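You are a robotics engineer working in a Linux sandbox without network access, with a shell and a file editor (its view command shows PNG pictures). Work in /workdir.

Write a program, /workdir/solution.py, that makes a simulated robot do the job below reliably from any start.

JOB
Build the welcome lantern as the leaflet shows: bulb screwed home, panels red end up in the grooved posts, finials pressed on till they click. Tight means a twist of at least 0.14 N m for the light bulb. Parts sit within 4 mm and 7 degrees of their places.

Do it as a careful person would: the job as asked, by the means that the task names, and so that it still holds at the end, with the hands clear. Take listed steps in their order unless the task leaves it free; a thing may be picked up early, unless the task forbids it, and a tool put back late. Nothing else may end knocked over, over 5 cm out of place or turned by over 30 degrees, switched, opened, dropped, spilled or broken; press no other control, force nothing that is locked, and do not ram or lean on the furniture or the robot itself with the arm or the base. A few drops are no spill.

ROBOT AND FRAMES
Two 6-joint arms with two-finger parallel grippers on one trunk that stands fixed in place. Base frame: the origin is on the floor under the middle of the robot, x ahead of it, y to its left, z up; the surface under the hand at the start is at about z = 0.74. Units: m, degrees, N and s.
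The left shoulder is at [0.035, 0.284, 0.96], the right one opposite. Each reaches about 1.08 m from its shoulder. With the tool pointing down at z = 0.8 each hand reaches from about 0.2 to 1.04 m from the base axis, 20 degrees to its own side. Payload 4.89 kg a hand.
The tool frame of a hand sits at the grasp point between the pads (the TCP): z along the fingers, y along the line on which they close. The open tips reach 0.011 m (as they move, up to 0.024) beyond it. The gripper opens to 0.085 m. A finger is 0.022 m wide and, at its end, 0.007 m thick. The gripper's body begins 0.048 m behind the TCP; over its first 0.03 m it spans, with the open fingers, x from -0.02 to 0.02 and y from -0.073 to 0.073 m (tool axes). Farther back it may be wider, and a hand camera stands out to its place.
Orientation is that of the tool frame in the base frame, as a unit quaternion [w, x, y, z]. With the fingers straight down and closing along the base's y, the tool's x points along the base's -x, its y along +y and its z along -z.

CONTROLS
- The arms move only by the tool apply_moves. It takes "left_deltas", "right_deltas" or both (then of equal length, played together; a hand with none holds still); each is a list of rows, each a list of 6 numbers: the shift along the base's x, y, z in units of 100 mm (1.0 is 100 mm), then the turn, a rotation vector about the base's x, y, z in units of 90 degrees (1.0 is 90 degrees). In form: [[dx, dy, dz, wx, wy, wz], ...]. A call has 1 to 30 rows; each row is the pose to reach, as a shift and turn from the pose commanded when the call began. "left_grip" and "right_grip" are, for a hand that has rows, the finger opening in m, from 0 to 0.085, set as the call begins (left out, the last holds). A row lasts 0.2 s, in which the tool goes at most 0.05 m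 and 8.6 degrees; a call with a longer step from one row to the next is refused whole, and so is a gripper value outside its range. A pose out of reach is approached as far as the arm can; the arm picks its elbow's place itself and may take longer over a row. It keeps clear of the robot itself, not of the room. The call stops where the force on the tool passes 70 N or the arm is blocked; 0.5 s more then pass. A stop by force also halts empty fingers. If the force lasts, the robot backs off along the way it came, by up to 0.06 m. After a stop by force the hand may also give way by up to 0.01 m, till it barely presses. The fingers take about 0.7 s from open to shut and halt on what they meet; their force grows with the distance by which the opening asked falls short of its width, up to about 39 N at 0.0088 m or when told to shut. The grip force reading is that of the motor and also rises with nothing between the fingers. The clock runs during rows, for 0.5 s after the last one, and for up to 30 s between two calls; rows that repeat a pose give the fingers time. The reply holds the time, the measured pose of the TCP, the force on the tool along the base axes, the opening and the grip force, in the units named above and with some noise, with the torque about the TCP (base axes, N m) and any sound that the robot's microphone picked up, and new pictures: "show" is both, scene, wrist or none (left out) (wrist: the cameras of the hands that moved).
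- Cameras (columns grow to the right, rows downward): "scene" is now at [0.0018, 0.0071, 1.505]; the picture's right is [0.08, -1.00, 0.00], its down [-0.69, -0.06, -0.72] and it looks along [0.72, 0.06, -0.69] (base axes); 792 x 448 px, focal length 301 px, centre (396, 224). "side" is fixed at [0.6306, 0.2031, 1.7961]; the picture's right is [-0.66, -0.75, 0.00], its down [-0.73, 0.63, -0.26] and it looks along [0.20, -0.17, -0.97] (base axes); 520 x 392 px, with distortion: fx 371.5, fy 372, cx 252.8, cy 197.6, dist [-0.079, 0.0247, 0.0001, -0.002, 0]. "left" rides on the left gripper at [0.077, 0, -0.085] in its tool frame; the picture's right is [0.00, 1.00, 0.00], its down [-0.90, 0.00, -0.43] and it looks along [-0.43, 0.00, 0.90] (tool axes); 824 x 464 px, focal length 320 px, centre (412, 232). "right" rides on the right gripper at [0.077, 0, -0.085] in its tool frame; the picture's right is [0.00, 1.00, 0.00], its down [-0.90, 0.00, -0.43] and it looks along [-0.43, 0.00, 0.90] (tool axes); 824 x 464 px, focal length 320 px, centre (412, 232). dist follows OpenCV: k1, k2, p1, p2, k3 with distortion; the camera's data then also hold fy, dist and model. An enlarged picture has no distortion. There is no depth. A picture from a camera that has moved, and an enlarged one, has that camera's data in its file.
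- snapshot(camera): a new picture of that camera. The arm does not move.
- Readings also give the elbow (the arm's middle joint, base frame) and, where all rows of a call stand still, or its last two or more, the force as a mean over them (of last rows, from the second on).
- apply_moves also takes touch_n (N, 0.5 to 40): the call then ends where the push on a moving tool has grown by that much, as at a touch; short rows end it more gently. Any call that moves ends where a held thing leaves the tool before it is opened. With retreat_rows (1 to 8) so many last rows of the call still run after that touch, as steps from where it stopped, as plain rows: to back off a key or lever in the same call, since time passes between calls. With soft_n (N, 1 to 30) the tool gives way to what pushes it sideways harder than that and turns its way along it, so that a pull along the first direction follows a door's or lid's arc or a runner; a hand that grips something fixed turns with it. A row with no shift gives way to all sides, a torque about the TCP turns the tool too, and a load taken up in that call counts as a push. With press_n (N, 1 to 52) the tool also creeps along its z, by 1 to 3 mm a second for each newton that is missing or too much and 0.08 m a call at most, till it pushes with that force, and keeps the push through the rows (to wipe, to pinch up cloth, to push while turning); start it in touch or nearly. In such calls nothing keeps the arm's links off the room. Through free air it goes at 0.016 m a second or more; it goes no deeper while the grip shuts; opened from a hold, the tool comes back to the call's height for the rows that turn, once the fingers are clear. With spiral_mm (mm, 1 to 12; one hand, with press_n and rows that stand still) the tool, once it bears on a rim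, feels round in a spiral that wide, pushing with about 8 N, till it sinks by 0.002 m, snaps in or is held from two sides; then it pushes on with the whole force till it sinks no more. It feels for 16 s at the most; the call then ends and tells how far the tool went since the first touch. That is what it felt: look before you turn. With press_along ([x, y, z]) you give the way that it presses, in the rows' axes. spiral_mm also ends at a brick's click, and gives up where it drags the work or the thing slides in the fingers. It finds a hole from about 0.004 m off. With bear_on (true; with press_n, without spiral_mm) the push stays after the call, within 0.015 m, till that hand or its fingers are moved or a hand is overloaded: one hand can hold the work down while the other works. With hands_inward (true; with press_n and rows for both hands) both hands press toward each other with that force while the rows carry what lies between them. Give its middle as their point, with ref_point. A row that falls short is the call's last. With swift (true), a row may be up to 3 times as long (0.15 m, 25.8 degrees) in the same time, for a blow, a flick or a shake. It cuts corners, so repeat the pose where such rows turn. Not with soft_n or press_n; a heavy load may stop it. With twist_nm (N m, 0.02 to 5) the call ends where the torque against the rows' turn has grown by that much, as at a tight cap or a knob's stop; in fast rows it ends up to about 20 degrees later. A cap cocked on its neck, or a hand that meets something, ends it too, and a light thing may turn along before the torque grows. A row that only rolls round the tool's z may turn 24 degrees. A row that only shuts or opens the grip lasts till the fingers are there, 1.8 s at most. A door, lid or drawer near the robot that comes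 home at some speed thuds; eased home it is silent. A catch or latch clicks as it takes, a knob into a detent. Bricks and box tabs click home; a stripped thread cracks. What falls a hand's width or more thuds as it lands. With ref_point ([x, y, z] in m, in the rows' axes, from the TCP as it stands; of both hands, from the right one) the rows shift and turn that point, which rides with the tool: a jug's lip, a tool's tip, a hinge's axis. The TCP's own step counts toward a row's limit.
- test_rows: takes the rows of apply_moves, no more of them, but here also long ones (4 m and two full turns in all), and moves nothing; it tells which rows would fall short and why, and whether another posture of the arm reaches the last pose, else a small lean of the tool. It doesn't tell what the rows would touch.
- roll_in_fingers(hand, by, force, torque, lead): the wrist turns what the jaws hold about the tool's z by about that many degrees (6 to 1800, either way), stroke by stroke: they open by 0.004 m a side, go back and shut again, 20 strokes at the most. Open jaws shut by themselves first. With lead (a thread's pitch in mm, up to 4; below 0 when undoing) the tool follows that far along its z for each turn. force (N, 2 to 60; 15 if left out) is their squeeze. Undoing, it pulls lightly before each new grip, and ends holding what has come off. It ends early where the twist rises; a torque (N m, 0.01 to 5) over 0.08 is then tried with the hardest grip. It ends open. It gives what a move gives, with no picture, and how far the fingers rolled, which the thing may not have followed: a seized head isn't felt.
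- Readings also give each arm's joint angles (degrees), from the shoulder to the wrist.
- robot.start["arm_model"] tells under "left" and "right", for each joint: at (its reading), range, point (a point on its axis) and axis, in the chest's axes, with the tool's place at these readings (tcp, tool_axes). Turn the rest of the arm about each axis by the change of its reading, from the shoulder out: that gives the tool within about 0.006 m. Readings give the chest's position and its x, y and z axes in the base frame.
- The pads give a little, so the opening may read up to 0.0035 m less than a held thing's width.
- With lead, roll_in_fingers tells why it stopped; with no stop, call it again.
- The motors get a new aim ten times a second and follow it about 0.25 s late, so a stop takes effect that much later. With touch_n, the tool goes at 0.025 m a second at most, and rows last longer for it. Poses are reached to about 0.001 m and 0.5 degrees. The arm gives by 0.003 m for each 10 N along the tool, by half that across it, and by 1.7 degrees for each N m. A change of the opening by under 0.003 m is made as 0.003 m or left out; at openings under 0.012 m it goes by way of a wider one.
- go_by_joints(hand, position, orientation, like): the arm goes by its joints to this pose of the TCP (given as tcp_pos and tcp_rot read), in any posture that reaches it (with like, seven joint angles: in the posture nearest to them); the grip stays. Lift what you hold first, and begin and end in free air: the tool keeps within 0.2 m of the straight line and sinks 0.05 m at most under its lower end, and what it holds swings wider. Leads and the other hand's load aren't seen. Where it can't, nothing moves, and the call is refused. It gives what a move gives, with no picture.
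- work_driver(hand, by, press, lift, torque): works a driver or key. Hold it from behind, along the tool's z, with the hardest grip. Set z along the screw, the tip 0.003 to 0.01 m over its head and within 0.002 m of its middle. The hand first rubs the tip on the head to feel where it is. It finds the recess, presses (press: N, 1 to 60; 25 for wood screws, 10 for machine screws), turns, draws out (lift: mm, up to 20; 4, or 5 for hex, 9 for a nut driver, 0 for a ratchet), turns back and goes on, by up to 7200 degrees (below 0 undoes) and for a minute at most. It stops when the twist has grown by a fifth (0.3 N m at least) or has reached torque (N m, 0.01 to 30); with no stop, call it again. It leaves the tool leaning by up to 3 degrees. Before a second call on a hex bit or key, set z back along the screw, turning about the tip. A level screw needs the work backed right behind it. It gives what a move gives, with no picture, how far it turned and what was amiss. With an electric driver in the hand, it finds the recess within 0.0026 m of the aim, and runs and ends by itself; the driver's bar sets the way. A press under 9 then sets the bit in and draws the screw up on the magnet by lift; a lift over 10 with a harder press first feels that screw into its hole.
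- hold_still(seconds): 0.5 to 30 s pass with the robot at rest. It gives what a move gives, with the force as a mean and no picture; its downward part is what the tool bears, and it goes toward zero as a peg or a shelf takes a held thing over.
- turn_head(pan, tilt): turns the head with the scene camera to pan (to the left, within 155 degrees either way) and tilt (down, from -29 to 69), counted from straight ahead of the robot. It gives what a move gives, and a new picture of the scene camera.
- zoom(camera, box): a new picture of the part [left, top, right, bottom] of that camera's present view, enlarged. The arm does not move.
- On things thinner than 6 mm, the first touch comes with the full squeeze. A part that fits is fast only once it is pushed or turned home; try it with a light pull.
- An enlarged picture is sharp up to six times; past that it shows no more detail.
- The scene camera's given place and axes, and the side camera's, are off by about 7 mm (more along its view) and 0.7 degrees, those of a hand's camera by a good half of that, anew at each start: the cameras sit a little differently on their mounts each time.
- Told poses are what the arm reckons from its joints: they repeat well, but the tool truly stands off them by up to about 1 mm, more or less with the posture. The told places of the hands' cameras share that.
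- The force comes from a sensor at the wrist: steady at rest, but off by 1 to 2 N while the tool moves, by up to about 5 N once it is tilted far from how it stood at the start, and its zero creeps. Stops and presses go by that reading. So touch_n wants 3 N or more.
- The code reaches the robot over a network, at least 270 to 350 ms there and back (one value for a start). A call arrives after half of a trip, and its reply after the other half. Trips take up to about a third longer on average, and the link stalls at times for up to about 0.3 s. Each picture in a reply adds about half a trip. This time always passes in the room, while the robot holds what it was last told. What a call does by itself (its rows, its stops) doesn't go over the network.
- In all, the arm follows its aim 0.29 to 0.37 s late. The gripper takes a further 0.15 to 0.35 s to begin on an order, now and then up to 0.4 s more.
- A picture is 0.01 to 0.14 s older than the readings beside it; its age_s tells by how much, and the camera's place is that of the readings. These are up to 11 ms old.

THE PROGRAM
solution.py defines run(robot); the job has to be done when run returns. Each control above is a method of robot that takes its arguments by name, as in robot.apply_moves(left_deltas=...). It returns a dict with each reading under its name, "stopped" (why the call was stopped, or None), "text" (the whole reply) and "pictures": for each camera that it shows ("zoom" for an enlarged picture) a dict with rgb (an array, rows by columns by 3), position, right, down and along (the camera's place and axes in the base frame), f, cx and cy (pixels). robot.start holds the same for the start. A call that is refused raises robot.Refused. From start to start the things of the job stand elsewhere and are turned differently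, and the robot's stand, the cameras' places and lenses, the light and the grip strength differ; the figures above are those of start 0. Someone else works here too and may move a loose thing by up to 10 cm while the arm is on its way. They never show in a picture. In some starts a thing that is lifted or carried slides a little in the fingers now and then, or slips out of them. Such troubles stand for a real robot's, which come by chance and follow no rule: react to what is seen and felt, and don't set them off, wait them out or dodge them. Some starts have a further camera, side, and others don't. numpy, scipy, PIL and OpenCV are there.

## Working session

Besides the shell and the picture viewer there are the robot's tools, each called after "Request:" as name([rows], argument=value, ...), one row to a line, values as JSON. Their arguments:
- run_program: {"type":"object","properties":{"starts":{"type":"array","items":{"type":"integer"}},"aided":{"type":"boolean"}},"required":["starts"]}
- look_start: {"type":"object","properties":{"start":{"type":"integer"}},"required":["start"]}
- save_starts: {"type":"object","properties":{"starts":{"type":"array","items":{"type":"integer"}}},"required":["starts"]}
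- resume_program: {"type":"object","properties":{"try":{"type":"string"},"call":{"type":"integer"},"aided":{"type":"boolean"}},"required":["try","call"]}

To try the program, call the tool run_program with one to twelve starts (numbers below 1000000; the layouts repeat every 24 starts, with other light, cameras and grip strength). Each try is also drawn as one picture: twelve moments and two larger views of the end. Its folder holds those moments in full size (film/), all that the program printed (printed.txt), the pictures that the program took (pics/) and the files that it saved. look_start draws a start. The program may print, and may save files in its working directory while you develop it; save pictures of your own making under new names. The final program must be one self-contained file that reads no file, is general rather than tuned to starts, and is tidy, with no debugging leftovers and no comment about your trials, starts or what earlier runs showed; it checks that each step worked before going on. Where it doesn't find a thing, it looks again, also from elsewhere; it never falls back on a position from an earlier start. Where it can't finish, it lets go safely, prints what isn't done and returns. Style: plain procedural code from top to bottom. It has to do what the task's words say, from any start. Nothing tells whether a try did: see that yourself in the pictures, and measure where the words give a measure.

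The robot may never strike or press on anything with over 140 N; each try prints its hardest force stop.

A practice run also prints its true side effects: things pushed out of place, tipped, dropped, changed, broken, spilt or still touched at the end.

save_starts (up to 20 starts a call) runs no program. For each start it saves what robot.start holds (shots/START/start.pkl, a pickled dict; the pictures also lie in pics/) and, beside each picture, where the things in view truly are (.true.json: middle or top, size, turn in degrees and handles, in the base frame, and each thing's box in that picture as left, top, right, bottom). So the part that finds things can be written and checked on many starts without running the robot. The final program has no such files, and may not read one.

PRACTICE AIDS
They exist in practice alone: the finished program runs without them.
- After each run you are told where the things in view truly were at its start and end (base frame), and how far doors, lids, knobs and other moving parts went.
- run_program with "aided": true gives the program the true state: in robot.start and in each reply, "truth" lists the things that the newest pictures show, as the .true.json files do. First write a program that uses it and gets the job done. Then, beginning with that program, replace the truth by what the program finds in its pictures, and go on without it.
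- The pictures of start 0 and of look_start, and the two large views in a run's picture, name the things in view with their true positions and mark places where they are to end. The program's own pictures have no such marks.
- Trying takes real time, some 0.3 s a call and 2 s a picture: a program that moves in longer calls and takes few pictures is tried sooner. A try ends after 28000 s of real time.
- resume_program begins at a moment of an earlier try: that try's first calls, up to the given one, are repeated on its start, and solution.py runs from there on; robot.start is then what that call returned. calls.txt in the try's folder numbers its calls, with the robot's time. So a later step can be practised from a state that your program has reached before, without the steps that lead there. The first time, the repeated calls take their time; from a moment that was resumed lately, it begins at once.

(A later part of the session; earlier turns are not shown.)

View /tmp/m.png

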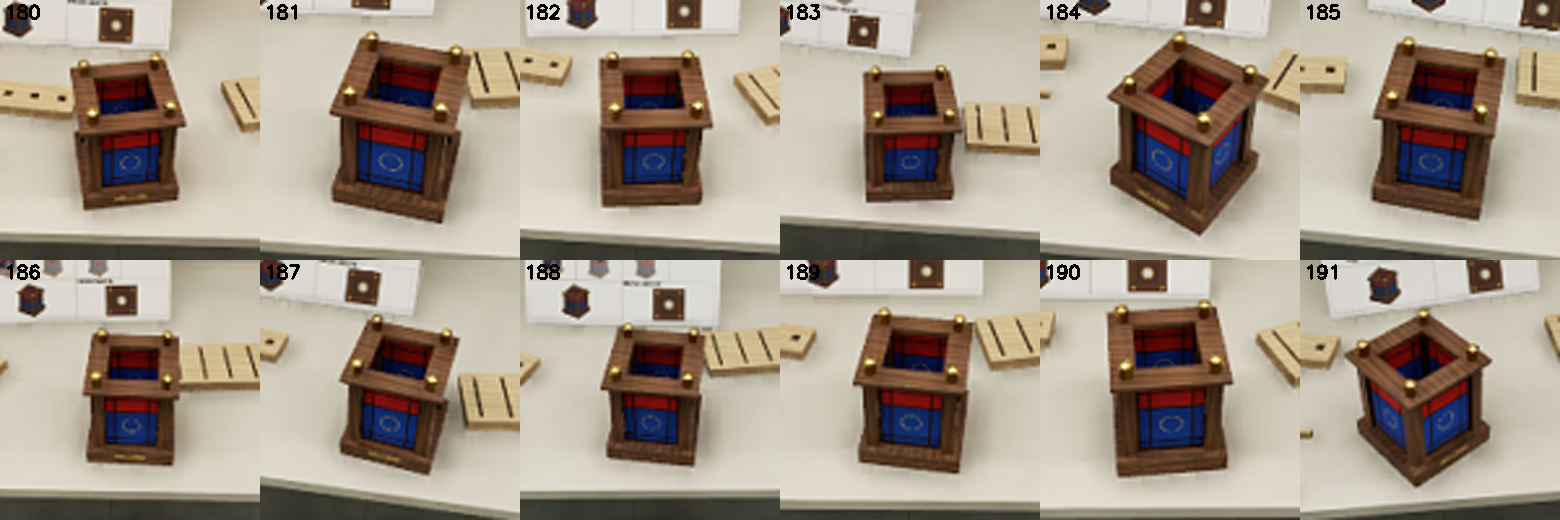

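```bash
cd /workdir && python3 - <<'E'
import cv2, numpy as np, glob, os
fs=sorted(glob.glob('runs/043_start191/pics/*.png'))
k=[i for i,f in enumerate(fs) if '_left' in f and int(os.path.basename(f)[:3])>60][0]
sel=fs[k-3:k]+[fs[k+2]]+fs[k+6:k+8]
print([os.path.basename(f) for f in sel])
ims=[cv2.resize(cv2.imread(f),(520,293)) for f in sel]
cv2.imwrite('/tmp/m.png',np.vstack([np.hstack(ims[:3]),np.hstack(ims[3:])]))
import json
for f in sel: print(json.load(open(f[:-3]+'json'))['position'])
E
awk '$2>555 && $2<612' runs/043_start191/calls.txt | awk '{printf "%s %s; ", $2, $4}'
```

```text
['234_zoom.png', '236_zoom.png', '239_zoom.png', '257_left.png', '268_zoom.png', '270_zoom.png']
[0.9354, 0.2229, 1.108]
[0.744, 0.1164, 1.0015]
[0.9056, 0.1034, 0.9302]
[0.6198, 0.1071, 1.2118]
[0.9362, 0.2246, 1.107]
[0.7442, 0.1155, 1.002]
555.7 apply_moves; 561.6 apply_moves; 567.0 apply_moves; 567.3 zoom; 567.8 zoom; 568.2 zoom; 568.7 zoom; 571.7 apply_moves; 573.1 apply_moves; 574.5 apply_moves; 575.8 apply_moves; 580.0 apply_moves; 582.1 apply_moves; 584.5 apply_moves; 584.8 zoom; 585.2 zoom; 590.8 apply_moves; 595.0 apply_moves; 595.3 zoom; 599.8 apply_moves; 600.1 zoom; 603.9 apply_moves; 604.2 zoom; 606.4 apply_moves; 608.6 apply_moves; 609.9 apply_moves; 611.3 apply_moves; 
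```

View /tmp/m.png

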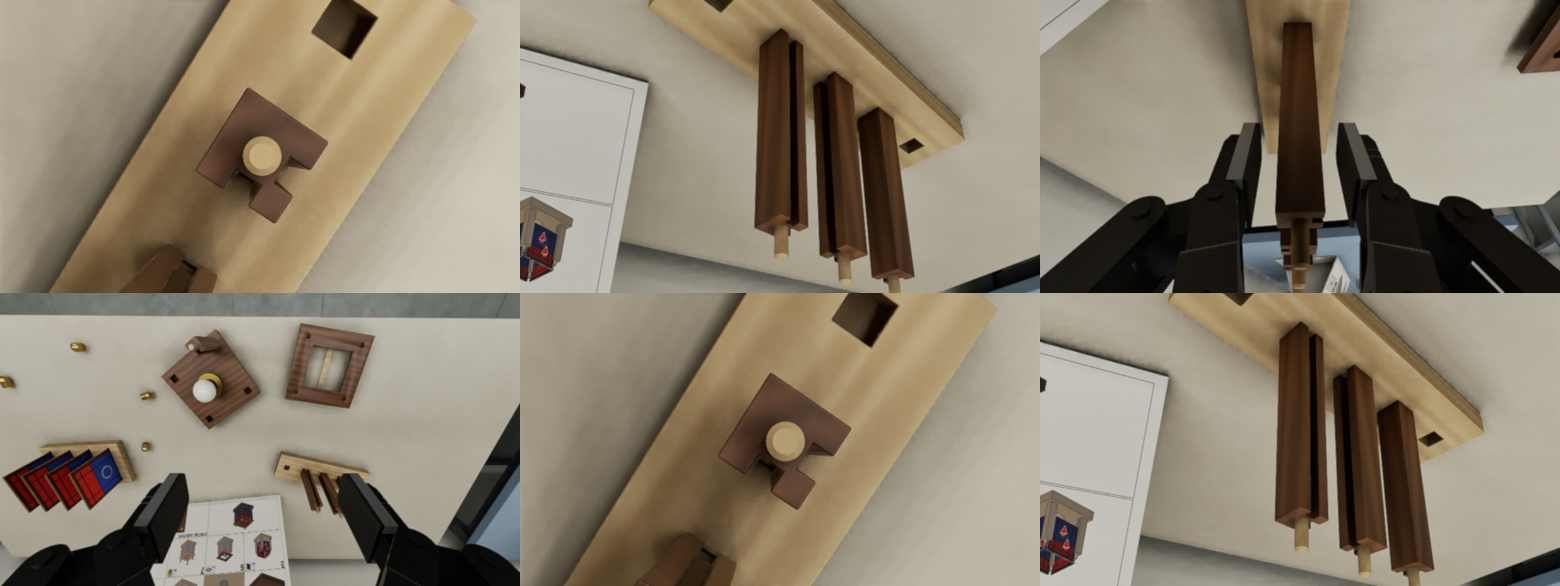

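```bash
cd /workdir && awk '$2>603 && $2<632' runs/043_start191/calls.txt | awk '{printf "%s: %s %s; ", $1, $2, $4}'; echo; awk '$2>690 && $2<725' runs/043_start191/calls.txt | awk '{printf "%s: %s %s; ", $1, $2, $4}'
```

```text
198: 603.9 apply_moves; 199: 604.2 zoom; 200: 606.4 apply_moves; 201: 608.6 apply_moves; 202: 609.9 apply_moves; 203: 611.3 apply_moves; 204: 612.6 apply_moves; 205: 614.8 apply_moves; 206: 617.0 apply_moves; 207: 619.1 apply_moves; 208: 620.8 apply_moves; 209: 624.4 apply_moves; 210: 630.2 apply_moves; 
229: 691.9 apply_moves; 230: 692.1 zoom; 231: 694.5 apply_moves; 232: 696.6 apply_moves; 233: 697.9 apply_moves; 234: 699.3 apply_moves; 235: 700.8 apply_moves; 236: 703.2 apply_moves; 237: 705.3 apply_moves; 238: 707.5 apply_moves; 239: 711.8 apply_moves; 240: 716.0 apply_moves; 241: 716.3 zoom; 242: 716.8 zoom; 243: 717.2 zoom; 244: 717.7 zoom; 245: 721.3 apply_moves; 246: 722.7 apply_moves; 247: 724.0 apply_moves; 
```

```bash
cd /workdir && cat > solution.py <<'E'
def run(robot):
    def tell(r): print(r['t'], r['stopped'], r['left_tcp_pos'], r['left_tcp_rot'], r['left_force'], r['left_width'], r['left_grip_force'])
    tell(robot.start)
    tell(robot.hold_still(seconds=1.0))
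    robot.snapshot(camera='left')
E
```

```text
(no output)
```

Request:
resume_program(try="043_start191", call=206)

```text
start 191: the program ran to its end; ended at 619 s after 2 calls; force stops 0; side effects: wl post4 is still touched; picture: runs/044_start191/film.png
truly, at the start (base frame, m): lantern base middle [0.762, -0.002, 0.768], turned -49.0 degrees; brass ring middle [0.666, -0.202, 0.747], turned -12.0 degrees; grooved post middle [0.97, 0.371, 0.828], turned -104.0 degrees; silk panel middle [0.916, -0.274, 0.809], turned 4.0 degrees; grooved post middle [0.958, 0.322, 0.828], turned -14.0 degrees; silk panel middle [0.919, -0.323, 0.809], turned 4.0 degrees; grooved post middle [0.947, 0.274, 0.828], turned -104.0 degrees; silk panel middle [0.923, -0.373, 0.809], turned 4.0 degrees; grooved post middle [0.935, 0.225, 0.828], turned 76.0 degrees; silk panel middle [0.926, -0.418, 0.809], turned 4.0 degrees; top frame middle [0.677, 0.246, 0.758], turned -98.0 degrees; light bulb middle [0.987, 0.143, 0.756], turned 134.0 degrees; brass finial middle [0.872, -0.189, 0.749], turned 164.0 degrees; brass finial middle [0.738, -0.153, 0.749], turned -74.0 degrees; brass finial middle [0.638, -0.271, 0.752], turned -61.0 degrees; brass finial middle [0.708, -0.463, 0.749], turned 2.0 degrees
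truly, at the end (base frame, m): lantern base middle [0.708, 0.001, 0.768], turned -54.0 degrees; brass ring middle [0.709, 0.001, 0.777], turned -40.0 degrees; grooved post middle [0.632, 0.013, 0.836], turned -53.0 degrees; silk panel middle [0.916, -0.274, 0.809], turned 4.0 degrees; grooved post middle [0.958, 0.322, 0.828], turned -14.0 degrees; silk panel middle [0.919, -0.323, 0.809], turned 4.0 degrees; grooved post middle [0.947, 0.274, 0.828], turned -104.0 degrees; silk panel middle [0.923, -0.373, 0.809], turned 4.0 degrees; grooved post middle [0.935, 0.225, 0.828], turned 76.0 degrees; silk panel middle [0.926, -0.418, 0.809], turned 4.0 degrees; top frame middle [0.677, 0.246, 0.758], turned -98.0 degrees; light bulb middle [0.708, 0.001, 0.815], turned 151.0 degrees; brass finial middle [0.872, -0.189, 0.749], turned 164.0 degrees; brass finial middle [0.738, -0.153, 0.749], turned -74.0 degrees; brass finial middle [0.638, -0.271, 0.752], turned -61.0 degrees; brass finial middle [0.708, -0.463, 0.749], turned 2.0 degrees
617.0 None [0.9334, 0.2208, 0.8408] [0.153, -0.608, 0.769, 0.121] [0.5, -0.6, 1.1] 0.022 34.9
618.7 None [0.9334, 0.2208, 0.8408] [0.153, -0.608, 0.769, 0.121] [0.3, -0.7, 1.0] 0.022 34.8
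```

```bash
cd /workdir && cp /tmp/solution_043.py solution.py && ls runs/044_start191/pics
```

```text
249_left.json
249_left.png
```

```bash
cd /workdir; cmp solution.py runs/043_start191/solution.py && echo same; grep -nE "#" solution.py | grep -v "^[0-9]*:# ----" | cut -c1-150; grep -niE "start [0-9]|trial|earlier run|debug|practice" solution.py
```

```text
same
21:# Arm: upper arm, forearm, sideways offset of the wrist, wrist link, wrist to TCP.
24:# The radius round the robot's middle that the arms keep out of.
27:# What is known at the moment: the robot, its newest readings, the things and what the hands hold.
32:# What went before: (name, pose) where a part was not found, tool poses at which a grip failed,
33:# postures that the robot would not take, and the steps tried and done.
195:# Boxes (middle, half size) in each kind's own frame. Origins: base and frame, middle of the top face;
196:# ring and finial, middle of the underside; bulb, middle of the globe; post and panel, middle of the top
197:# of the body; racks, spacer and leaflet, on the table. The z axis is the one that points up in the lantern.
214:# How thick things are where the fingers take them.
428:        # The longer the search lasts, the more of the ways on offer are passed over.
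815:# How each kind rests on the table, at heading zero; the usual way comes first (the frame lies on a spacer).
828:# Parts that may roll every way between the pads, and the height on their axis at which they are held.
1045:    # The held part may hide so much of the lantern from its own hand's camera that this fit tells nothing.
1106:# What marks each kind: colours that are (weight above zero) or are not to be seen at points of its own frame, in mm.
1129:# The colours that each kind shows somewhere.
1135:# Places of the left tool from which its camera sees the table: x, y, z, yaw, tilt, roll. The right ones mirror them.
1439:# Round parts: the point that the pads take. Others: all such points, as poses with z toward the hand, and their costs.
1449:# How far the fingers may reach below the point that they take, and how far the tool may lean.
1453:# How far a part is lifted to come free, and how high over its place it is lined up.
1456:# How far from its final height a part may be when it counts as put in.
1458:# Where a part is aimed, beside its measured place, in one attempt after the other.
1460:# For each place in the lantern, the poses in which a part may sit there, in the base's own frame.
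1537:        # A part may have turned a little in the fingers, so the tool may lean more once it is held.
1809:        # The far corners come first, so that no post has to be carried over another.
1811:        # If need be a post goes in with its grooves wrong, to be taken anew and turned.
1835:    # The light spacer goes along with what lies on it, so such a part is pushed only a little.
1889:# A panel is too wide for the fingers, so one that lies flat is dragged till its red end juts over the table's edge.
1890:# Its state is a turn, a distance from that edge and a place along it, counted in steps.
1892:# It follows the fingertips round only while it also moves on.
```

Request:
run_program(starts=[192,193,194,195,196,197,198,199,200,201,202,203])

```text
start 192: the program ran to its end; ended at 1732 s after 697 calls; force stops 0; side effects: none; picture: runs/045_start192/film.png
truly, at the start (base frame, m): lantern base middle [0.751, 0.0, 0.768], turned -118.0 degrees; brass ring middle [0.634, -0.237, 0.747], turned -141.0 degrees; grooved post middle [0.871, 0.449, 0.828], turned -89.0 degrees; silk panel middle [0.863, -0.198, 0.809], turned -2.0 degrees; grooved post middle [0.872, 0.399, 0.828], turned 1.0 degrees; silk panel middle [0.861, -0.248, 0.809], turned -2.0 degrees; grooved post middle [0.873, 0.349, 0.828], turned -89.0 degrees; silk panel middle [0.859, -0.298, 0.809], turned -2.0 degrees; grooved post middle [0.874, 0.299, 0.828], turned 91.0 degrees; silk panel middle [0.858, -0.343, 0.809], turned -2.0 degrees; top frame middle [0.694, 0.281, 0.758], turned -96.0 degrees; light bulb middle [0.932, 0.159, 0.756], turned 88.0 degrees; brass finial middle [0.726, 0.149, 0.749], turned -85.0 degrees; brass finial middle [1.037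, 0.008, 0.749], turned 134.0 degrees; brass finial middle [0.651, -0.134, 0.749], turned -126.0 degrees; brass finial middle [0.64, -0.329, 0.749], turned -75.0 degrees
truly, at the end (base frame, m): lantern base middle [0.71, 0.001, 0.768], turned -131.0 degrees; brass ring middle [0.71, 0.001, 0.777], turned -117.0 degrees; grooved post middle [0.716, -0.076, 0.836], turned 49.0 degrees; silk panel middle [0.668, 0.037, 0.834], turned 49.0 degrees; grooved post middle [0.787, 0.007, 0.836], turned 139.0 degrees; silk panel middle [0.752, -0.035, 0.834], turned 49.0 degrees; grooved post middle [0.704, 0.079, 0.836], turned -130.0 degrees; silk panel middle [0.675, -0.04, 0.834], turned -40.0 degrees; grooved post middle [0.632, -0.004, 0.836], turned -41.0 degrees; silk panel middle [0.746, 0.043, 0.834], turned -41.0 degrees; top frame middle [0.71, 0.002, 0.904], turned -131.0 degrees; light bulb middle [0.71, 0.001, 0.815], turned 18.0 degrees; brass finial middle [0.704, 0.079, 0.921], turned 95.0 degrees; brass finial middle [0.633, -0.004, 0.921], turned 170.0 degrees; brass finial middle [0.716, -0.076, 0.921], turned -66.0 degrees; brass finial middle [0.787, 0.007, 0.921], turned -125.0 degrees
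post 3: the arms are in each other's way
The lantern is built.

start 193: the program ran to its end; ended at 1657 s after 661 calls; force stops 0; side effects: none; picture: runs/045_start193/film.png
truly, at the start (base frame, m): lantern base middle [0.868, 0.059, 0.768], turned -9.0 degrees; brass ring middle [0.676, 0.111, 0.747], turned 85.0 degrees; grooved post middle [0.952, 0.393, 0.828], turned -114.0 degrees; silk panel middle [0.894, -0.173, 0.809], turned 9.0 degrees; grooved post middle [0.932, 0.347, 0.828], turned -24.0 degrees; silk panel middle [0.902, -0.222, 0.809], turned 9.0 degrees; grooved post middle [0.911, 0.301, 0.828], turned -114.0 degrees; silk panel middle [0.909, -0.272, 0.809], turned 9.0 degrees; grooved post middle [0.891, 0.256, 0.828], turned 66.0 degrees; silk panel middle [0.916, -0.316, 0.809], turned 9.0 degrees; top frame middle [0.713, 0.256, 0.758], turned -84.0 degrees; light bulb middle [0.718, -0.02, 0.756], turned -147.0 degrees; brass finial middle [0.758, -0.218, 0.749], turned -74.0 degrees; brass finial middle [0.612, -0.099, 0.749], turned 18.0 degrees; brass finial middle [0.616, -0.236, 0.752], turned -110.0 degrees; brass finial middle [0.778, -0.279, 0.749], turned 76.0 degrees
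truly, at the end (base frame, m): lantern base middle [0.709, 0.0, 0.768], turned -11.0 degrees; brass ring middle [0.71, 0.0, 0.777], turned 134.0 degrees; grooved post middle [0.646, -0.043, 0.836], turned -10.0 degrees; silk panel middle [0.7, -0.053, 0.834], turned -11.0 degrees; grooved post middle [0.666, 0.064, 0.836], turned -101.0 degrees; silk panel middle [0.656, 0.011, 0.834], turned 80.0 degrees; grooved post middle [0.774, 0.044, 0.836], turned 170.0 degrees; silk panel middle [0.764, -0.01, 0.834], turned 79.0 degrees; grooved post middle [0.754, -0.064, 0.836], turned 78.0 degrees; silk panel middle [0.72, 0.053, 0.834], turned -11.0 degrees; top frame middle [0.71, 0.001, 0.904], turned -100.0 degrees; light bulb middle [0.709, 0.0, 0.815], turned 31.0 degrees; brass finial middle [0.754, -0.064, 0.921], turned -160.0 degrees; brass finial middle [0.774, 0.044, 0.921], turned -49.0 degrees; brass finial middle [0.666, 0.064, 0.921], turned -79.0 degrees; brass finial middle [0.646, -0.043, 0.921], turned -145.0 degrees
finial 3: the finial is not where it was seen
The lantern is built.

start 194: the program ran to its end; ended at 1551 s after 616 calls; force stops 0; side effects: none; picture: runs/045_start194/film.png
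truly, at the start (base frame, m): lantern base middle [0.849, 0.062, 0.768], turned -171.0 degrees; brass ring middle [0.825, 0.29, 0.747], turned 91.0 degrees; grooved post middle [0.926, 0.452, 0.828], turned -93.0 degrees; silk panel middle [0.853, -0.148, 0.809], turned 1.0 degrees; grooved post middle [0.923, 0.402, 0.828], turned -3.0 degrees; silk panel middle [0.855, -0.198, 0.809], turned 1.0 degrees; grooved post middle [0.921, 0.352, 0.828], turned -93.0 degrees; silk panel middle [0.856, -0.248, 0.809], turned 1.0 degrees; grooved post middle [0.918, 0.302, 0.828], turned 87.0 degrees; silk panel middle [0.857, -0.293, 0.809], turned 1.0 degrees; top frame middle [0.703, 0.362, 0.758], turned -87.0 degrees; light bulb middle [0.755, 0.238, 0.756], turned 44.0 degrees; brass finial middle [0.789, -0.076, 0.749], turned 0.0 degrees; brass finial middle [0.97, -0.059, 0.749], turned 3.0 degrees; brass finial middle [0.667, -0.207, 0.752], turned -73.0 degrees; brass finial middle [0.752, -0.222, 0.749], turned 58.0 degrees
truly, at the end (base frame, m): lantern base middle [0.71, 0.0, 0.768], turned -174.0 degrees; brass ring middle [0.71, 0.001, 0.777], turned 87.0 degrees; grooved post middle [0.661, -0.06, 0.836], turned 6.0 degrees; silk panel middle [0.715, -0.054, 0.834], turned 6.0 degrees; grooved post middle [0.65, 0.049, 0.836], turned -85.0 degrees; silk panel middle [0.704, 0.054, 0.834], turned 6.0 degrees; grooved post middle [0.759, 0.061, 0.836], turned -175.0 degrees; silk panel middle [0.764, 0.007, 0.834], turned 96.0 degrees; grooved post middle [0.77, -0.048, 0.836], turned 96.0 degrees; silk panel middle [0.655, -0.005, 0.834], turned 96.0 degrees; top frame middle [0.71, 0.001, 0.904], turned -84.0 degrees; light bulb middle [0.71,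 0.0, 0.815], turned 153.0 degrees; brass finial middle [0.661, -0.06, 0.921], turned -151.0 degrees; brass finial middle [0.65, 0.049, 0.921], turned 170.0 degrees; brass finial middle [0.759, 0.061, 0.921], turned -40.0 degrees; brass finial middle [0.77, -0.048, 0.921], turned -159.0 degrees
The lantern is built.

start 195: the program ran to its end; ended at 1540 s after 600 calls; force stops 0; side effects: none; picture: runs/045_start195/film.png
truly, at the start (base frame, m): lantern base middle [0.839, 0.019, 0.768], turned 170.0 degrees; brass ring middle [0.706, -0.079, 0.747], turned -104.0 degrees; grooved post middle [0.878, 0.36, 0.828], turned -87.0 degrees; silk panel middle [0.93, -0.25, 0.809], turned 8.0 degrees; grooved post middle [0.881, 0.31, 0.828], turned 3.0 degrees; silk panel middle [0.937, -0.299, 0.809], turned 8.0 degrees; grooved post middle [0.884, 0.26, 0.828], turned -87.0 degrees; silk panel middle [0.944, -0.349, 0.809], turned 8.0 degrees; grooved post middle [0.886, 0.211, 0.828], turned 93.0 degrees; silk panel middle [0.95, -0.393, 0.809], turned 8.0 degrees; top frame middle [0.724, 0.235, 0.758], turned -104.0 degrees; light bulb middle [0.966, 0.157, 0.756], turned -159.0 degrees; brass finial middle [0.868, -0.123, 0.749], turned 61.0 degrees; brass finial middle [0.998, -0.129, 0.749], turned 3.0 degrees; brass finial middle [0.696, -0.213, 0.752], turned -90.0 degrees; brass finial middle [0.67, -0.395, 0.749], turned -37.0 degrees
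truly, at the end (base frame, m): lantern base middle [0.71, 0.0, 0.768], turned 165.0 degrees; brass ring middle [0.71, 0.0, 0.777], turned -61.0 degrees; grooved post middle [0.643, -0.039, 0.836], turned -15.0 degrees; silk panel middle [0.695, -0.053, 0.834], turned -15.0 degrees; grooved post middle [0.749, -0.067, 0.836], turned 75.0 degrees; silk panel middle [0.764, -0.014, 0.834], turned 76.0 degrees; grooved post middle [0.671, 0.067, 0.836], turned -105.0 degrees; silk panel middle [0.724, 0.053, 0.834], turned -15.0 degrees; grooved post middle [0.777, 0.039, 0.836], turned 165.0 degrees; silk panel middle [0.656, 0.014, 0.834], turned 75.0 degrees; top frame middle [0.71, 0.0, 0.904], turned -106.0 degrees; light bulb middle [0.71, 0.0, 0.815], turned -160.0 degrees; brass finial middle [0.643, -0.039, 0.921], turned -150.0 degrees; brass finial middle [0.749, -0.067, 0.921], turned -60.0 degrees; brass finial middle [0.671, 0.067, 0.921], turned -67.0 degrees; brass finial middle [0.777, 0.039, 0.921], turned -149.0 degrees
The lantern is built.

start 196: the program ran to its end; ended at 563 s after 169 calls; force stops 0; side effects: none; picture: runs/045_start196/film.png
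truly, at the start (base frame, m): lantern base middle [0.814, -0.089, 0.768], turned -73.0 degrees; brass ring middle [0.677, -0.294, 0.747], turned 33.0 degrees; grooved post middle [0.862, 0.286, 0.828], turned -90.0 degrees; silk panel middle [0.943, -0.307, 0.809], turned -22.0 degrees; grooved post middle [0.862, 0.236, 0.828], turned 0.0 degrees; silk panel middle [0.924, -0.354, 0.809], turned -22.0 degrees; grooved post middle [0.862, 0.186, 0.828], turned -90.0 degrees; silk panel middle [0.905, -0.4, 0.809], turned -22.0 degrees; grooved post middle [0.862, 0.136, 0.828], turned 90.0 degrees; silk panel middle [0.888, -0.441, 0.809], turned -22.0 degrees; top frame middle [0.672, 0.142, 0.758], turned -95.0 degrees; light bulb middle [0.981, 0.132, 0.756], turned -16.0 degrees; brass finial middle [0.745, -0.231, 0.749], turned -61.0 degrees; brass finial middle [0.666, -0.068, 0.749], turned -42.0 degrees; brass finial middle [0.69, -0.236, 0.752], turned -91.0 degrees; brass finial middle [0.632, -0.448, 0.749], turned 174.0 degrees
truly, at the end (base frame, m): lantern base middle [0.814, -0.089, 0.768], turned -73.0 degrees; brass ring middle [0.677, -0.294, 0.747], turned 33.0 degrees; grooved post middle [0.862, 0.286, 0.828], turned -90.0 degrees; silk panel middle [0.943, -0.307, 0.809], turned -22.0 degrees; grooved post middle [0.862, 0.236, 0.828], turned 0.0 degrees; silk panel middle [0.924, -0.354, 0.809], turned -22.0 degrees; grooved post middle [0.862, 0.186, 0.828], turned -90.0 degrees; silk panel middle [0.905, -0.4, 0.809], turned -22.0 degrees; grooved post middle [0.862, 0.136, 0.828], turned 90.0 degrees; silk panel middle [0.888, -0.441, 0.809], turned -22.0 degrees; top frame middle [0.672, 0.142, 0.758], turned -95.0 degrees;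 light bulb middle [0.981, 0.132, 0.756], turned -16.0 degrees; brass finial middle [0.745, -0.231, 0.749], turned -61.0 degrees; brass finial middle [0.666, -0.068, 0.749], turned -42.0 degrees; brass finial middle [0.69, -0.236, 0.752], turned -91.0 degrees; brass finial middle [0.632, -0.448, 0.749], turned 174.0 degrees
survey: the leaflet is not to be seen
survey: the leaflet is not to be seen
survey: the leaflet is not to be seen
survey: the leaflet is not to be seen
survey: the leaflet is not to be seen
survey: the leaflet is not to be seen
survey: the leaflet is not to be seen
survey: the leaflet is not to be seen
survey: the leaflet is not to be seen
survey: the leaflet is not to be seen
survey: the leaflet is not to be seen
survey: the leaflet is not to be seen
Not done: frame, ring, panel 1, panel 2, panel 3, panel 4, post 1, post 2, post 3, post 4, finial 1, finial 2, finial 3, finial 4, bulb

start 197: the program ran to its end; ended at 1541 s after 611 calls; force stops 0; side effects: none; picture: runs/045_start197/film.png
truly, at the start (base frame, m): lantern base middle [0.718, 0.118, 0.768], turned -84.0 degrees; brass ring middle [0.607, 0.375, 0.747], turned 5.0 degrees; grooved post middle [0.904, 0.436, 0.828], turned -84.0 degrees; silk panel middle [0.889, -0.069, 0.809], turned -12.0 degrees; grooved post middle [0.91, 0.386, 0.828], turned 6.0 degrees; silk panel middle [0.878, -0.118, 0.809], turned -12.0 degrees; grooved post middle [0.915, 0.336, 0.828], turned -84.0 degrees; silk panel middle [0.868, -0.167, 0.809], turned -12.0 degrees; grooved post middle [0.92, 0.286, 0.828], turned 96.0 degrees; silk panel middle [0.858, -0.21, 0.809], turned -12.0 degrees; top frame middle [0.759, 0.327, 0.758], turned -76.0 degrees; light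 bulb middle [0.889, 0.059, 0.756], turned -43.0 degrees; brass finial middle [0.904, 0.162, 0.749], turned -101.0 degrees; brass finial middle [0.99, 0.132, 0.749], turned -75.0 degrees; brass finial middle [0.674, -0.041, 0.749], turned 157.0 degrees; brass finial middle [0.783, -0.32, 0.749], turned -10.0 degrees
truly, at the end (base frame, m): lantern base middle [0.71, 0.0, 0.768], turned -83.0 degrees; brass ring middle [0.711, 0.001, 0.777], turned -47.0 degrees; grooved post middle [0.663, -0.061, 0.836], turned 7.0 degrees; silk panel middle [0.718, -0.054, 0.834], turned 7.0 degrees; grooved post middle [0.772, -0.047, 0.836], turned 97.0 degrees; silk panel middle [0.657, -0.006, 0.834], turned 97.0 degrees; grooved post middle [0.758, 0.062, 0.836], turned -173.0 degrees; silk panel middle [0.704, 0.055, 0.834], turned 7.0 degrees; grooved post middle [0.649, 0.048, 0.836], turned -83.0 degrees; silk panel middle [0.764, 0.007, 0.834], turned 97.0 degrees; top frame middle [0.711, 0.0, 0.904], turned -83.0 degrees; light bulb middle [0.71, 0.0, 0.815], turned 136.0 degrees; brass finial middle [0.65, 0.048, 0.921], turned 160.0 degrees; brass finial middle [0.772, -0.047, 0.921], turned 156.0 degrees; brass finial middle [0.758, 0.062, 0.921], turned 179.0 degrees; brass finial middle [0.663, -0.061, 0.921], turned -24.0 degrees
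ring: the ring is not where it was seen
The lantern is built.

start 198: the program ran to its end; ended at 1899 s after 730 calls; force stops 0; side effects: none; picture: runs/045_start198/film.png
truly, at the start (base frame, m): lantern base middle [0.893, -0.014, 0.768], turned 148.0 degrees; brass ring middle [0.734, -0.095, 0.747], turned -12.0 degrees; grooved post middle [0.908, 0.452, 0.828], turned -96.0 degrees; silk panel middle [0.944, -0.213, 0.809], turned -40.0 degrees; grooved post middle [0.903, 0.402, 0.828], turned -6.0 degrees; silk panel middle [0.912, -0.251, 0.809], turned -40.0 degrees; grooved post middle [0.898, 0.353, 0.828], turned -96.0 degrees; silk panel middle [0.88, -0.29, 0.809], turned -40.0 degrees; grooved post middle [0.892, 0.303, 0.828], turned 84.0 degrees; silk panel middle [0.851, -0.324, 0.809], turned -40.0 degrees; top frame middle [0.725, 0.21, 0.758], turned -88.0 degrees; light bulb middle [0.956, 0.275, 0.762], turned 15.0 degrees; brass finial middle [0.702, 0.053, 0.749], turned 68.0 degrees; brass finial middle [0.611, -0.005, 0.749], turned -63.0 degrees; brass finial middle [0.642, -0.249, 0.752], turned -62.0 degrees; brass finial middle [0.712, -0.396, 0.749], turned -155.0 degrees
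truly, at the end (base frame, m): lantern base middle [0.711, 0.0, 0.768], turned 147.0 degrees; brass ring middle [0.711, 0.0, 0.777], turned -31.0 degrees; grooved post middle [0.727, -0.075, 0.836], turned 57.0 degrees; silk panel middle [0.756, -0.029, 0.834], turned 57.0 degrees; grooved post middle [0.694, 0.076, 0.836], turned -123.0 degrees; silk panel middle [0.741, 0.045, 0.834], turned -33.0 degrees; grooved post middle [0.786, 0.016, 0.836], turned 147.0 degrees; silk panel middle [0.681, -0.045, 0.834], turned -33.0 degrees; grooved post middle [0.635, -0.016, 0.836], turned -32.0 degrees; silk panel middle [0.664, 0.031, 0.834], turned 57.0 degrees; top frame middle [0.711, 0.0, 0.904], turned -123.0 degrees; light bulb middle [0.711, 0.0, 0.815], turned 148.0 degrees; brass finial middle [0.727, -0.075, 0.921], turned 88.0 degrees; brass finial middle [0.694, 0.076, 0.921], turned 55.0 degrees; brass finial middle [0.786, 0.016, 0.921], turned -48.0 degrees; brass finial middle [0.635, -0.016, 0.921], turned -169.0 degrees
bulb: the fingers did not close on the bulb
finial 3: the finial is not where it was seen
The lantern is built.

start 199: the program ran to its end; ended at 1596 s after 635 calls; force stops 0; side effects: none; picture: runs/045_start199/film.png
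truly, at the start (base frame, m): lantern base middle [0.814, -0.089, 0.768], turned 111.0 degrees; brass ring middle [0.682, -0.231, 0.747], turned 75.0 degrees; grooved post middle [0.959, 0.327, 0.828], turned -94.0 degrees; silk panel middle [0.924, -0.28, 0.809], turned -13.0 degrees; grooved post middle [0.955, 0.277, 0.828], turned -4.0 degrees; silk panel middle [0.913, -0.328, 0.809], turned -13.0 degrees; grooved post middle [0.952, 0.227, 0.828], turned -94.0 degrees; silk panel middle [0.902, -0.377, 0.809], turned -13.0 degrees; grooved post middle [0.948, 0.177, 0.828], turned 86.0 degrees; silk panel middle [0.891, -0.42, 0.809], turned -13.0 degrees; top frame middle [0.691, 0.229, 0.758], turned -63.0 degrees; light bulb middle [0.67, 0.056, 0.756], turned -57.0 degrees; brass finial middle [0.775, -0.221, 0.749], turned 123.0 degrees; brass finial middle [0.955, -0.035, 0.749], turned 165.0 degrees; brass finial middle [0.621, -0.216, 0.752], turned -59.0 degrees; brass finial middle [0.748, -0.357, 0.749], turned 0.0 degrees
truly, at the end (base frame, m): lantern base middle [0.709, 0.0, 0.768], turned 104.0 degrees; brass ring middle [0.71, -0.001, 0.777], turned 84.0 degrees; grooved post middle [0.643, 0.04, 0.836], turned -75.0 degrees; silk panel middle [0.762, 0.013, 0.834], turned 104.0 degrees; grooved post middle [0.749, 0.066, 0.836], turned -166.0 degrees; silk panel middle [0.722, -0.053, 0.834], turned 14.0 degrees; grooved post middle [0.776, -0.04, 0.836], turned 104.0 degrees; silk panel middle [0.696, 0.053, 0.834], turned 14.0 degrees; grooved post middle [0.669, -0.066, 0.836], turned 13.0 degrees; silk panel middle [0.657, -0.013, 0.834], turned 104.0 degrees; top frame middle [0.709, 0.001, 0.904], turned -76.0 degrees; light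 bulb middle [0.709, 0.0, 0.815], turned 46.0 degrees; brass finial middle [0.643, 0.04, 0.921], turned 146.0 degrees; brass finial middle [0.669, -0.066, 0.921], turned -80.0 degrees; brass finial middle [0.776, -0.04, 0.921], turned -37.0 degrees; brass finial middle [0.749, 0.066, 0.921], turned -3.0 degrees
finial 4: the finial is not where it was seen
The lantern is built.

start 200: the program ran to its end; ended at 1544 s after 597 calls; force stops 0; side effects: none; picture: runs/045_start200/film.png
truly, at the start (base frame, m): lantern base middle [0.874, 0.068, 0.768], turned -100.0 degrees; brass ring middle [0.845, -0.128, 0.747], turned -66.0 degrees; grooved post middle [0.908, 0.422, 0.828], turned -85.0 degrees; silk panel middle [0.888, -0.232, 0.809], turned 17.0 degrees; grooved post middle [0.912, 0.372, 0.828], turned 5.0 degrees; silk panel middle [0.902, -0.28, 0.809], turned 17.0 degrees; grooved post middle [0.916, 0.323, 0.828], turned -85.0 degrees; silk panel middle [0.917, -0.328, 0.809], turned 17.0 degrees; grooved post middle [0.921, 0.273, 0.828], turned 95.0 degrees; silk panel middle [0.929, -0.371, 0.809], turned 17.0 degrees; top frame middle [0.692, 0.278, 0.758], turned -117.0 degrees; light bulb middle [0.679, 0.105, 0.756], turned 20.0 degrees; brass finial middle [0.766, -0.159, 0.749], turned -25.0 degrees; brass finial middle [0.646, -0.041, 0.749], turned 47.0 degrees; brass finial middle [0.778, -0.253, 0.749], turned -12.0 degrees; brass finial middle [0.788, -0.406, 0.749], turned -74.0 degrees
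truly, at the end (base frame, m): lantern base middle [0.71, 0.0, 0.768], turned -100.0 degrees; brass ring middle [0.71, 0.001, 0.777], turned -27.0 degrees; grooved post middle [0.646, -0.044, 0.836], turned -10.0 degrees; silk panel middle [0.7, -0.054, 0.834], turned -10.0 degrees; grooved post middle [0.754, -0.063, 0.836], turned 80.0 degrees; silk panel middle [0.763, -0.009, 0.834], turned 80.0 degrees; grooved post middle [0.665, 0.064, 0.836], turned -101.0 degrees; silk panel middle [0.719, 0.054, 0.834], turned -10.0 degrees; grooved post middle [0.774, 0.045, 0.836], turned 170.0 degrees; silk panel middle [0.655, 0.01, 0.834], turned 80.0 degrees; top frame middle [0.71, 0.001, 0.904], turned -101.0 degrees; light bulb middle [0.71, 0.0, 0.815], turned 49.0 degrees; brass finial middle [0.754, -0.063, 0.921], turned -159.0 degrees; brass finial middle [0.665, 0.064, 0.921], turned -176.0 degrees; brass finial middle [0.774, 0.045, 0.921], turned -156.0 degrees; brass finial middle [0.646, -0.044, 0.921], turned -160.0 degrees
The lantern is built.

start 201: the program ran to its end; ended at 1839 s after 728 calls; force stops 0; side effects: none; picture: runs/045_start201/film.png
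truly, at the start (base frame, m): lantern base middle [0.844, -0.065, 0.768], turned -102.0 degrees; brass ring middle [0.635, -0.26, 0.747], turned -80.0 degrees; grooved post middle [0.88, 0.35, 0.828], turned -92.0 degrees; silk panel middle [0.863, -0.263, 0.809], turned 0.0 degrees; grooved post middle [0.878, 0.3, 0.828], turned -2.0 degrees; silk panel middle [0.864, -0.313, 0.809], turned 0.0 degrees; grooved post middle [0.876, 0.25, 0.828], turned -92.0 degrees; silk panel middle [0.864, -0.363, 0.809], turned 0.0 degrees; grooved post middle [0.874, 0.2, 0.828], turned 88.0 degrees; silk panel middle [0.864, -0.407, 0.809], turned 0.0 degrees; top frame middle [0.702, 0.204, 0.758], turned -106.0 degrees; light bulb middle [1.003, 0.096, 0.756], turned 78.0 degrees; brass finial middle [0.928, -0.183, 0.749], turned 84.0 degrees; brass finial middle [0.7, -0.13, 0.749], turned -161.0 degrees; brass finial middle [0.705, -0.345, 0.749], turned -165.0 degrees; brass finial middle [0.748, -0.389, 0.749], turned -100.0 degrees
truly, at the end (base frame, m): lantern base middle [0.711, -0.01, 0.768], turned -99.0 degrees; brass ring middle [0.711, -0.009, 0.777], turned -43.0 degrees; grooved post middle [0.756, -0.072, 0.836], turned 82.0 degrees; silk panel middle [0.702, -0.064, 0.834], turned -9.0 degrees; grooved post middle [0.648, -0.056, 0.836], turned -7.0 degrees; silk panel middle [0.718, 0.044, 0.834], turned 172.0 degrees; grooved post middle [0.664, 0.053, 0.836], turned -99.0 degrees; silk panel middle [0.655, -0.001, 0.834], turned 81.0 degrees; grooved post middle [0.773, 0.036, 0.836], turned 172.0 degrees; silk panel middle [0.764, -0.018, 0.834], turned 81.0 degrees; top frame middle [0.711, -0.009, 0.904], turned -98.0 degrees; light bulb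 middle [0.711, -0.01, 0.815], turned -176.0 degrees; brass finial middle [0.756, -0.072, 0.921], turned -145.0 degrees; brass finial middle [0.664, 0.053, 0.921], turned 64.0 degrees; brass finial middle [0.773, 0.036, 0.921], turned -159.0 degrees; brass finial middle [0.648, -0.056, 0.921], turned -163.0 degrees
base: the finial is not where it was seen
panel 1: the panel slipped out of the fingers
The lantern is built.

start 202: the program ran to its end; ended at 2193 s after 816 calls; force stops 0; side effects: none; picture: runs/045_start202/film.png
truly, at the start (base frame, m): lantern base middle [0.809, -0.04, 0.768], turned 32.0 degrees; brass ring middle [0.787, -0.195, 0.747], turned -36.0 degrees; grooved post middle [0.89, 0.316, 0.828], turned -83.0 degrees; silk panel middle [0.899, -0.291, 0.809], turned -1.0 degrees; grooved post middle [0.897, 0.266, 0.828], turned 7.0 degrees; silk panel middle [0.898, -0.341, 0.809], turned -1.0 degrees; grooved post middle [0.903, 0.216, 0.828], turned -83.0 degrees; silk panel middle [0.897, -0.391, 0.809], turned -1.0 degrees; grooved post middle [0.909, 0.167, 0.828], turned 97.0 degrees; silk panel middle [0.896, -0.436, 0.809], turned -1.0 degrees; top frame middle [0.695, 0.173, 0.758], turned -98.0 degrees; light bulb middle [0.988, 0.041, 0.756], turned 79.0 degrees; brass finial middle [0.667, -0.014, 0.749], turned 76.0 degrees; brass finial middle [0.704, -0.228, 0.749], turned 139.0 degrees; brass finial middle [0.678, -0.291, 0.749], turned 38.0 degrees; brass finial middle [0.723, -0.508, 0.749], turned -94.0 degrees
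truly, at the end (base frame, m): lantern base middle [0.711, -0.03, 0.768], turned 36.0 degrees; brass ring middle [0.711, -0.03, 0.777], turned -52.0 degrees; grooved post middle [0.634, -0.017, 0.836], turned -54.0 degrees; silk panel middle [0.756, 0.002, 0.834], turned 125.0 degrees; grooved post middle [0.724, 0.047, 0.836], turned -144.0 degrees; silk panel middle [0.679, 0.015, 0.834], turned 36.0 degrees; grooved post middle [0.787, -0.042, 0.836], turned 126.0 degrees; silk panel middle [0.742, -0.073, 0.834], turned 35.0 degrees; grooved post middle [0.698, -0.106, 0.836], turned 36.0 degrees; silk panel middle [0.666, -0.062, 0.834], turned -54.0 degrees; top frame middle [0.711, -0.03, 0.904], turned -145.0 degrees; light bulb middle [0.711, -0.03, 0.815], turned -5.0 degrees; brass finial middle [0.634, -0.017, 0.921], turned -174.0 degrees; brass finial middle [0.724, 0.047, 0.921], turned -38.0 degrees; brass finial middle [0.698, -0.106, 0.921], turned -141.0 degrees; brass finial middle [0.787, -0.042, 0.921], turned -161.0 degrees
panel 2: the panel slipped out of the fingers
panel 2: the fingers did not close on the panel
panel 2: the panel is not where it was seen
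frame: the frame slipped out of the fingers
finial 2: the finial slipped out of the fingers
The lantern is built.

start 203: the program ran to its end; ended at 1601 s after 630 calls; force stops 0; side effects: none; picture: runs/045_start203/film.png
truly, at the start (base frame, m): lantern base middle [0.859, 0.147, 0.768], turned -151.0 degrees; brass ring middle [0.896, -0.006, 0.747], turned 103.0 degrees; grooved post middle [0.925, 0.523, 0.828], turned -107.0 degrees; silk panel middle [0.874, -0.099, 0.809], turned -4.0 degrees; grooved post middle [0.91, 0.475, 0.828], turned -17.0 degrees; silk panel middle [0.87, -0.148, 0.809], turned -4.0 degrees; grooved post middle [0.895, 0.427, 0.828], turned -107.0 degrees; silk panel middle [0.867, -0.198, 0.809], turned -4.0 degrees; grooved post middle [0.88, 0.38, 0.828], turned 73.0 degrees; silk panel middle [0.864, -0.243, 0.809], turned -4.0 degrees; top frame middle [0.708, 0.419, 0.758], turned -67.0 degrees; light bulb middle [0.669, 0.203, 0.756], turned -124.0 degrees; brass finial middle [0.606, 0.003, 0.749], turned 151.0 degrees; brass finial middle [0.715, 0.035, 0.749], turned -53.0 degrees; brass finial middle [0.705, -0.14, 0.749], turned 178.0 degrees; brass finial middle [1.006, -0.302, 0.749], turned -112.0 degrees
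truly, at the end (base frame, m): lantern base middle [0.71, 0.0, 0.768], turned -153.0 degrees; brass ring middle [0.71, 0.0, 0.777], turned 96.0 degrees; grooved post middle [0.784, -0.023, 0.836], turned 117.0 degrees; silk panel middle [0.661, -0.025, 0.834], turned -62.0 degrees; grooved post middle [0.635, 0.023, 0.836], turned -63.0 degrees; silk panel middle [0.685, 0.048, 0.834], turned 28.0 degrees; grooved post middle [0.733, 0.074, 0.836], turned -153.0 degrees; silk panel middle [0.758, 0.026, 0.834], turned -63.0 degrees; grooved post middle [0.686, -0.074, 0.836], turned 27.0 degrees; silk panel middle [0.734, -0.048, 0.834], turned 27.0 degrees; top frame middle [0.71, 0.0, 0.904], turned -153.0 degrees; light bulb middle [0.71, 0.0, 0.815], turned 178.0 degrees; brass finial middle [0.733, 0.074, 0.921], turned 170.0 degrees; brass finial middle [0.686, -0.074, 0.921], turned -63.0 degrees; brass finial middle [0.784, -0.023, 0.921], turned -177.0 degrees; brass finial middle [0.635, 0.023, 0.921], turned -1.0 degrees
The lantern is built.
```

```bash
cd /workdir; python3 - <<'E'
import cv2, numpy as np, glob, os
fs=sorted(glob.glob('runs/045_start196/pics/*.png'))[4:10]
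print(fs)
ims=[cv2.resize(cv2.imread(f),(520,293)) for f in fs]
cv2.imwrite('/tmp/m.png',np.vstack([np.hstack(ims[:3]),np.hstack(ims[3:])]))
E
cat dev/off.py; grep -n -A14 "^RESTING" dev/p3_looking.py
```

```text
['runs/045_start196/pics/004_left.png', 'runs/045_start196/pics/007_left.png', 'runs/045_start196/pics/010_left.png', 'runs/045_start196/pics/014_right.png', 'runs/045_start196/pics/017_right.png', 'runs/045_start196/pics/020_right.png']
import sys, json, glob, os; sys.path.insert(0,'/workdir')
from tools import montage
for _f in sorted(glob.glob('/workdir/dev/p[0-9]_*.py'))+['/workdir/dev/dbg.py']:
    exec(compile(open(_f).read(), _f, 'exec'))
def settool(hand, T, width=.085):
    q = Rotation.from_matrix(T[:3,:3]).as_quat(); now[hand+'_tcp_pos']=T[:3,3]; now[hand+'_tcp_rot']=[q[3],*q[:3]]; now[hand+'_width']=width
now['table']=shift(0.45,0,TABLE)
for _h in SIDE: settool(_h, parked(_h))
def fake(hand, p, width=0.085):
    axes = np.array([p["right"], p["down"], p["along"]], float).T
    C = shift(*p['position']); C[:3,:3]=Rotation.from_matrix(axes).as_matrix()
    T = C @ inv(HAND_CAMERA); q = Rotation.from_matrix(T[:3,:3]).as_quat()
    now[hand+'_tcp_pos']=T[:3,3]; now[hand+'_tcp_rot']=[q[3],*q[:3]]; now[hand+'_width']=width
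    return view_of(hand, p)
def loadpng(hand, f, width=0.085):
    p=json.load(open(f[:-4]+'.json')); p['rgb']=cv2.imread(f)[...,::-1].copy(); return fake(hand,p,width)
def loadpkl(hand, f, width=0.085):
    p=pickle.load(open(f,'rb'))
    if p['rgb'].ndim<3: p['rgb']=cv2.imdecode(p['rgb'],1)
    v=fake(hand,p,p.get('opening',width)); v['truth']=p.get('truth'); return v
def loadview(f):
    v=pickle.load(open(f,'rb')); rgb=cv2.imdecode(v['jpg'],1).astype(np.float32)
    v['rgb']=rgb; v['tone']=np.sqrt(cv2.GaussianBlur(rgb,(0,0),0.8)); return v

def log(*a): print(*a)
def survey_data(s, run='017'):
    vs=[loadview(f) for f in sorted(glob.glob(f'/workdir/runs/{run}_start{s}/v*survey.pkl'))][:6]
    seen=[]
    for t in sum((v['truth'] for v in vs), []):
        if not any(q['name']==t['name'] and np.linalg.norm(np.subtract(q['centre'],t['centre']))<.01 for q in seen): seen.append(t)
    return vs, seen
def plan_picture(extra=(), out='/tmp/plan.png'):
    im=np.full((520,1000,3),255,np.uint8); px=lambda P:(np.c_[500-P[:,1]*800,520-(P[:,0]-.5)*800]).astype(np.int32)
    cv2.polylines(im,[px(apply(now['table'],[(0,-1,0),(0,1,0)]))],False,(0,0,0),1)
    for n,T in list(things.items())+list(extra):
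        for m,h in BULK[kind_of(n)]:
            P=apply(T,lattice(*[(a-b,a+b) for a,b in zip(m,h)])); cv2.polylines(im,[cv2.convexHull(px(P))],True,(200,0,0) if n in things and T is things[n] else (0,0,255),1)
    cv2.imwrite(out,im); return im
8:RESTING = {
9-    "base": [shift(z=0.03)],
10-    "ring": [UPRIGHT, shift(-0.007, 0, 0.026) @ turn(Y, 90)],
11-    "bulb": [shift(z=height) @ turn(Y, a) for height, a in ((0.0205, 72), (0.02, 80), (0.0205, 100), (-0.0075, 180))],
12-    "post": [shift(0.065, 0, 0.01) @ turn(Y, 90)],
13-    "panel": [shift(0.064, 0, 0.002) @ turn(Y, 90) @ turn(Z, 90)],
14-    "frame": [shift(z=0.022), shift(z=0.008)],
15-    "finial": [shift(-0.012, 0, 0.0083) @ turn(Y, 84), UPRIGHT],
16-    "post rack": [UPRIGHT],
17-    "panel rack": [UPRIGHT],
18-    "leaflet": [turn(Y, 29)],
19-}
20-# Parts that may roll every way between the pads, and the height on their axis at which they are held.
21-BELLY = {"bulb": 0, "finial": 0.0142}
22-
```

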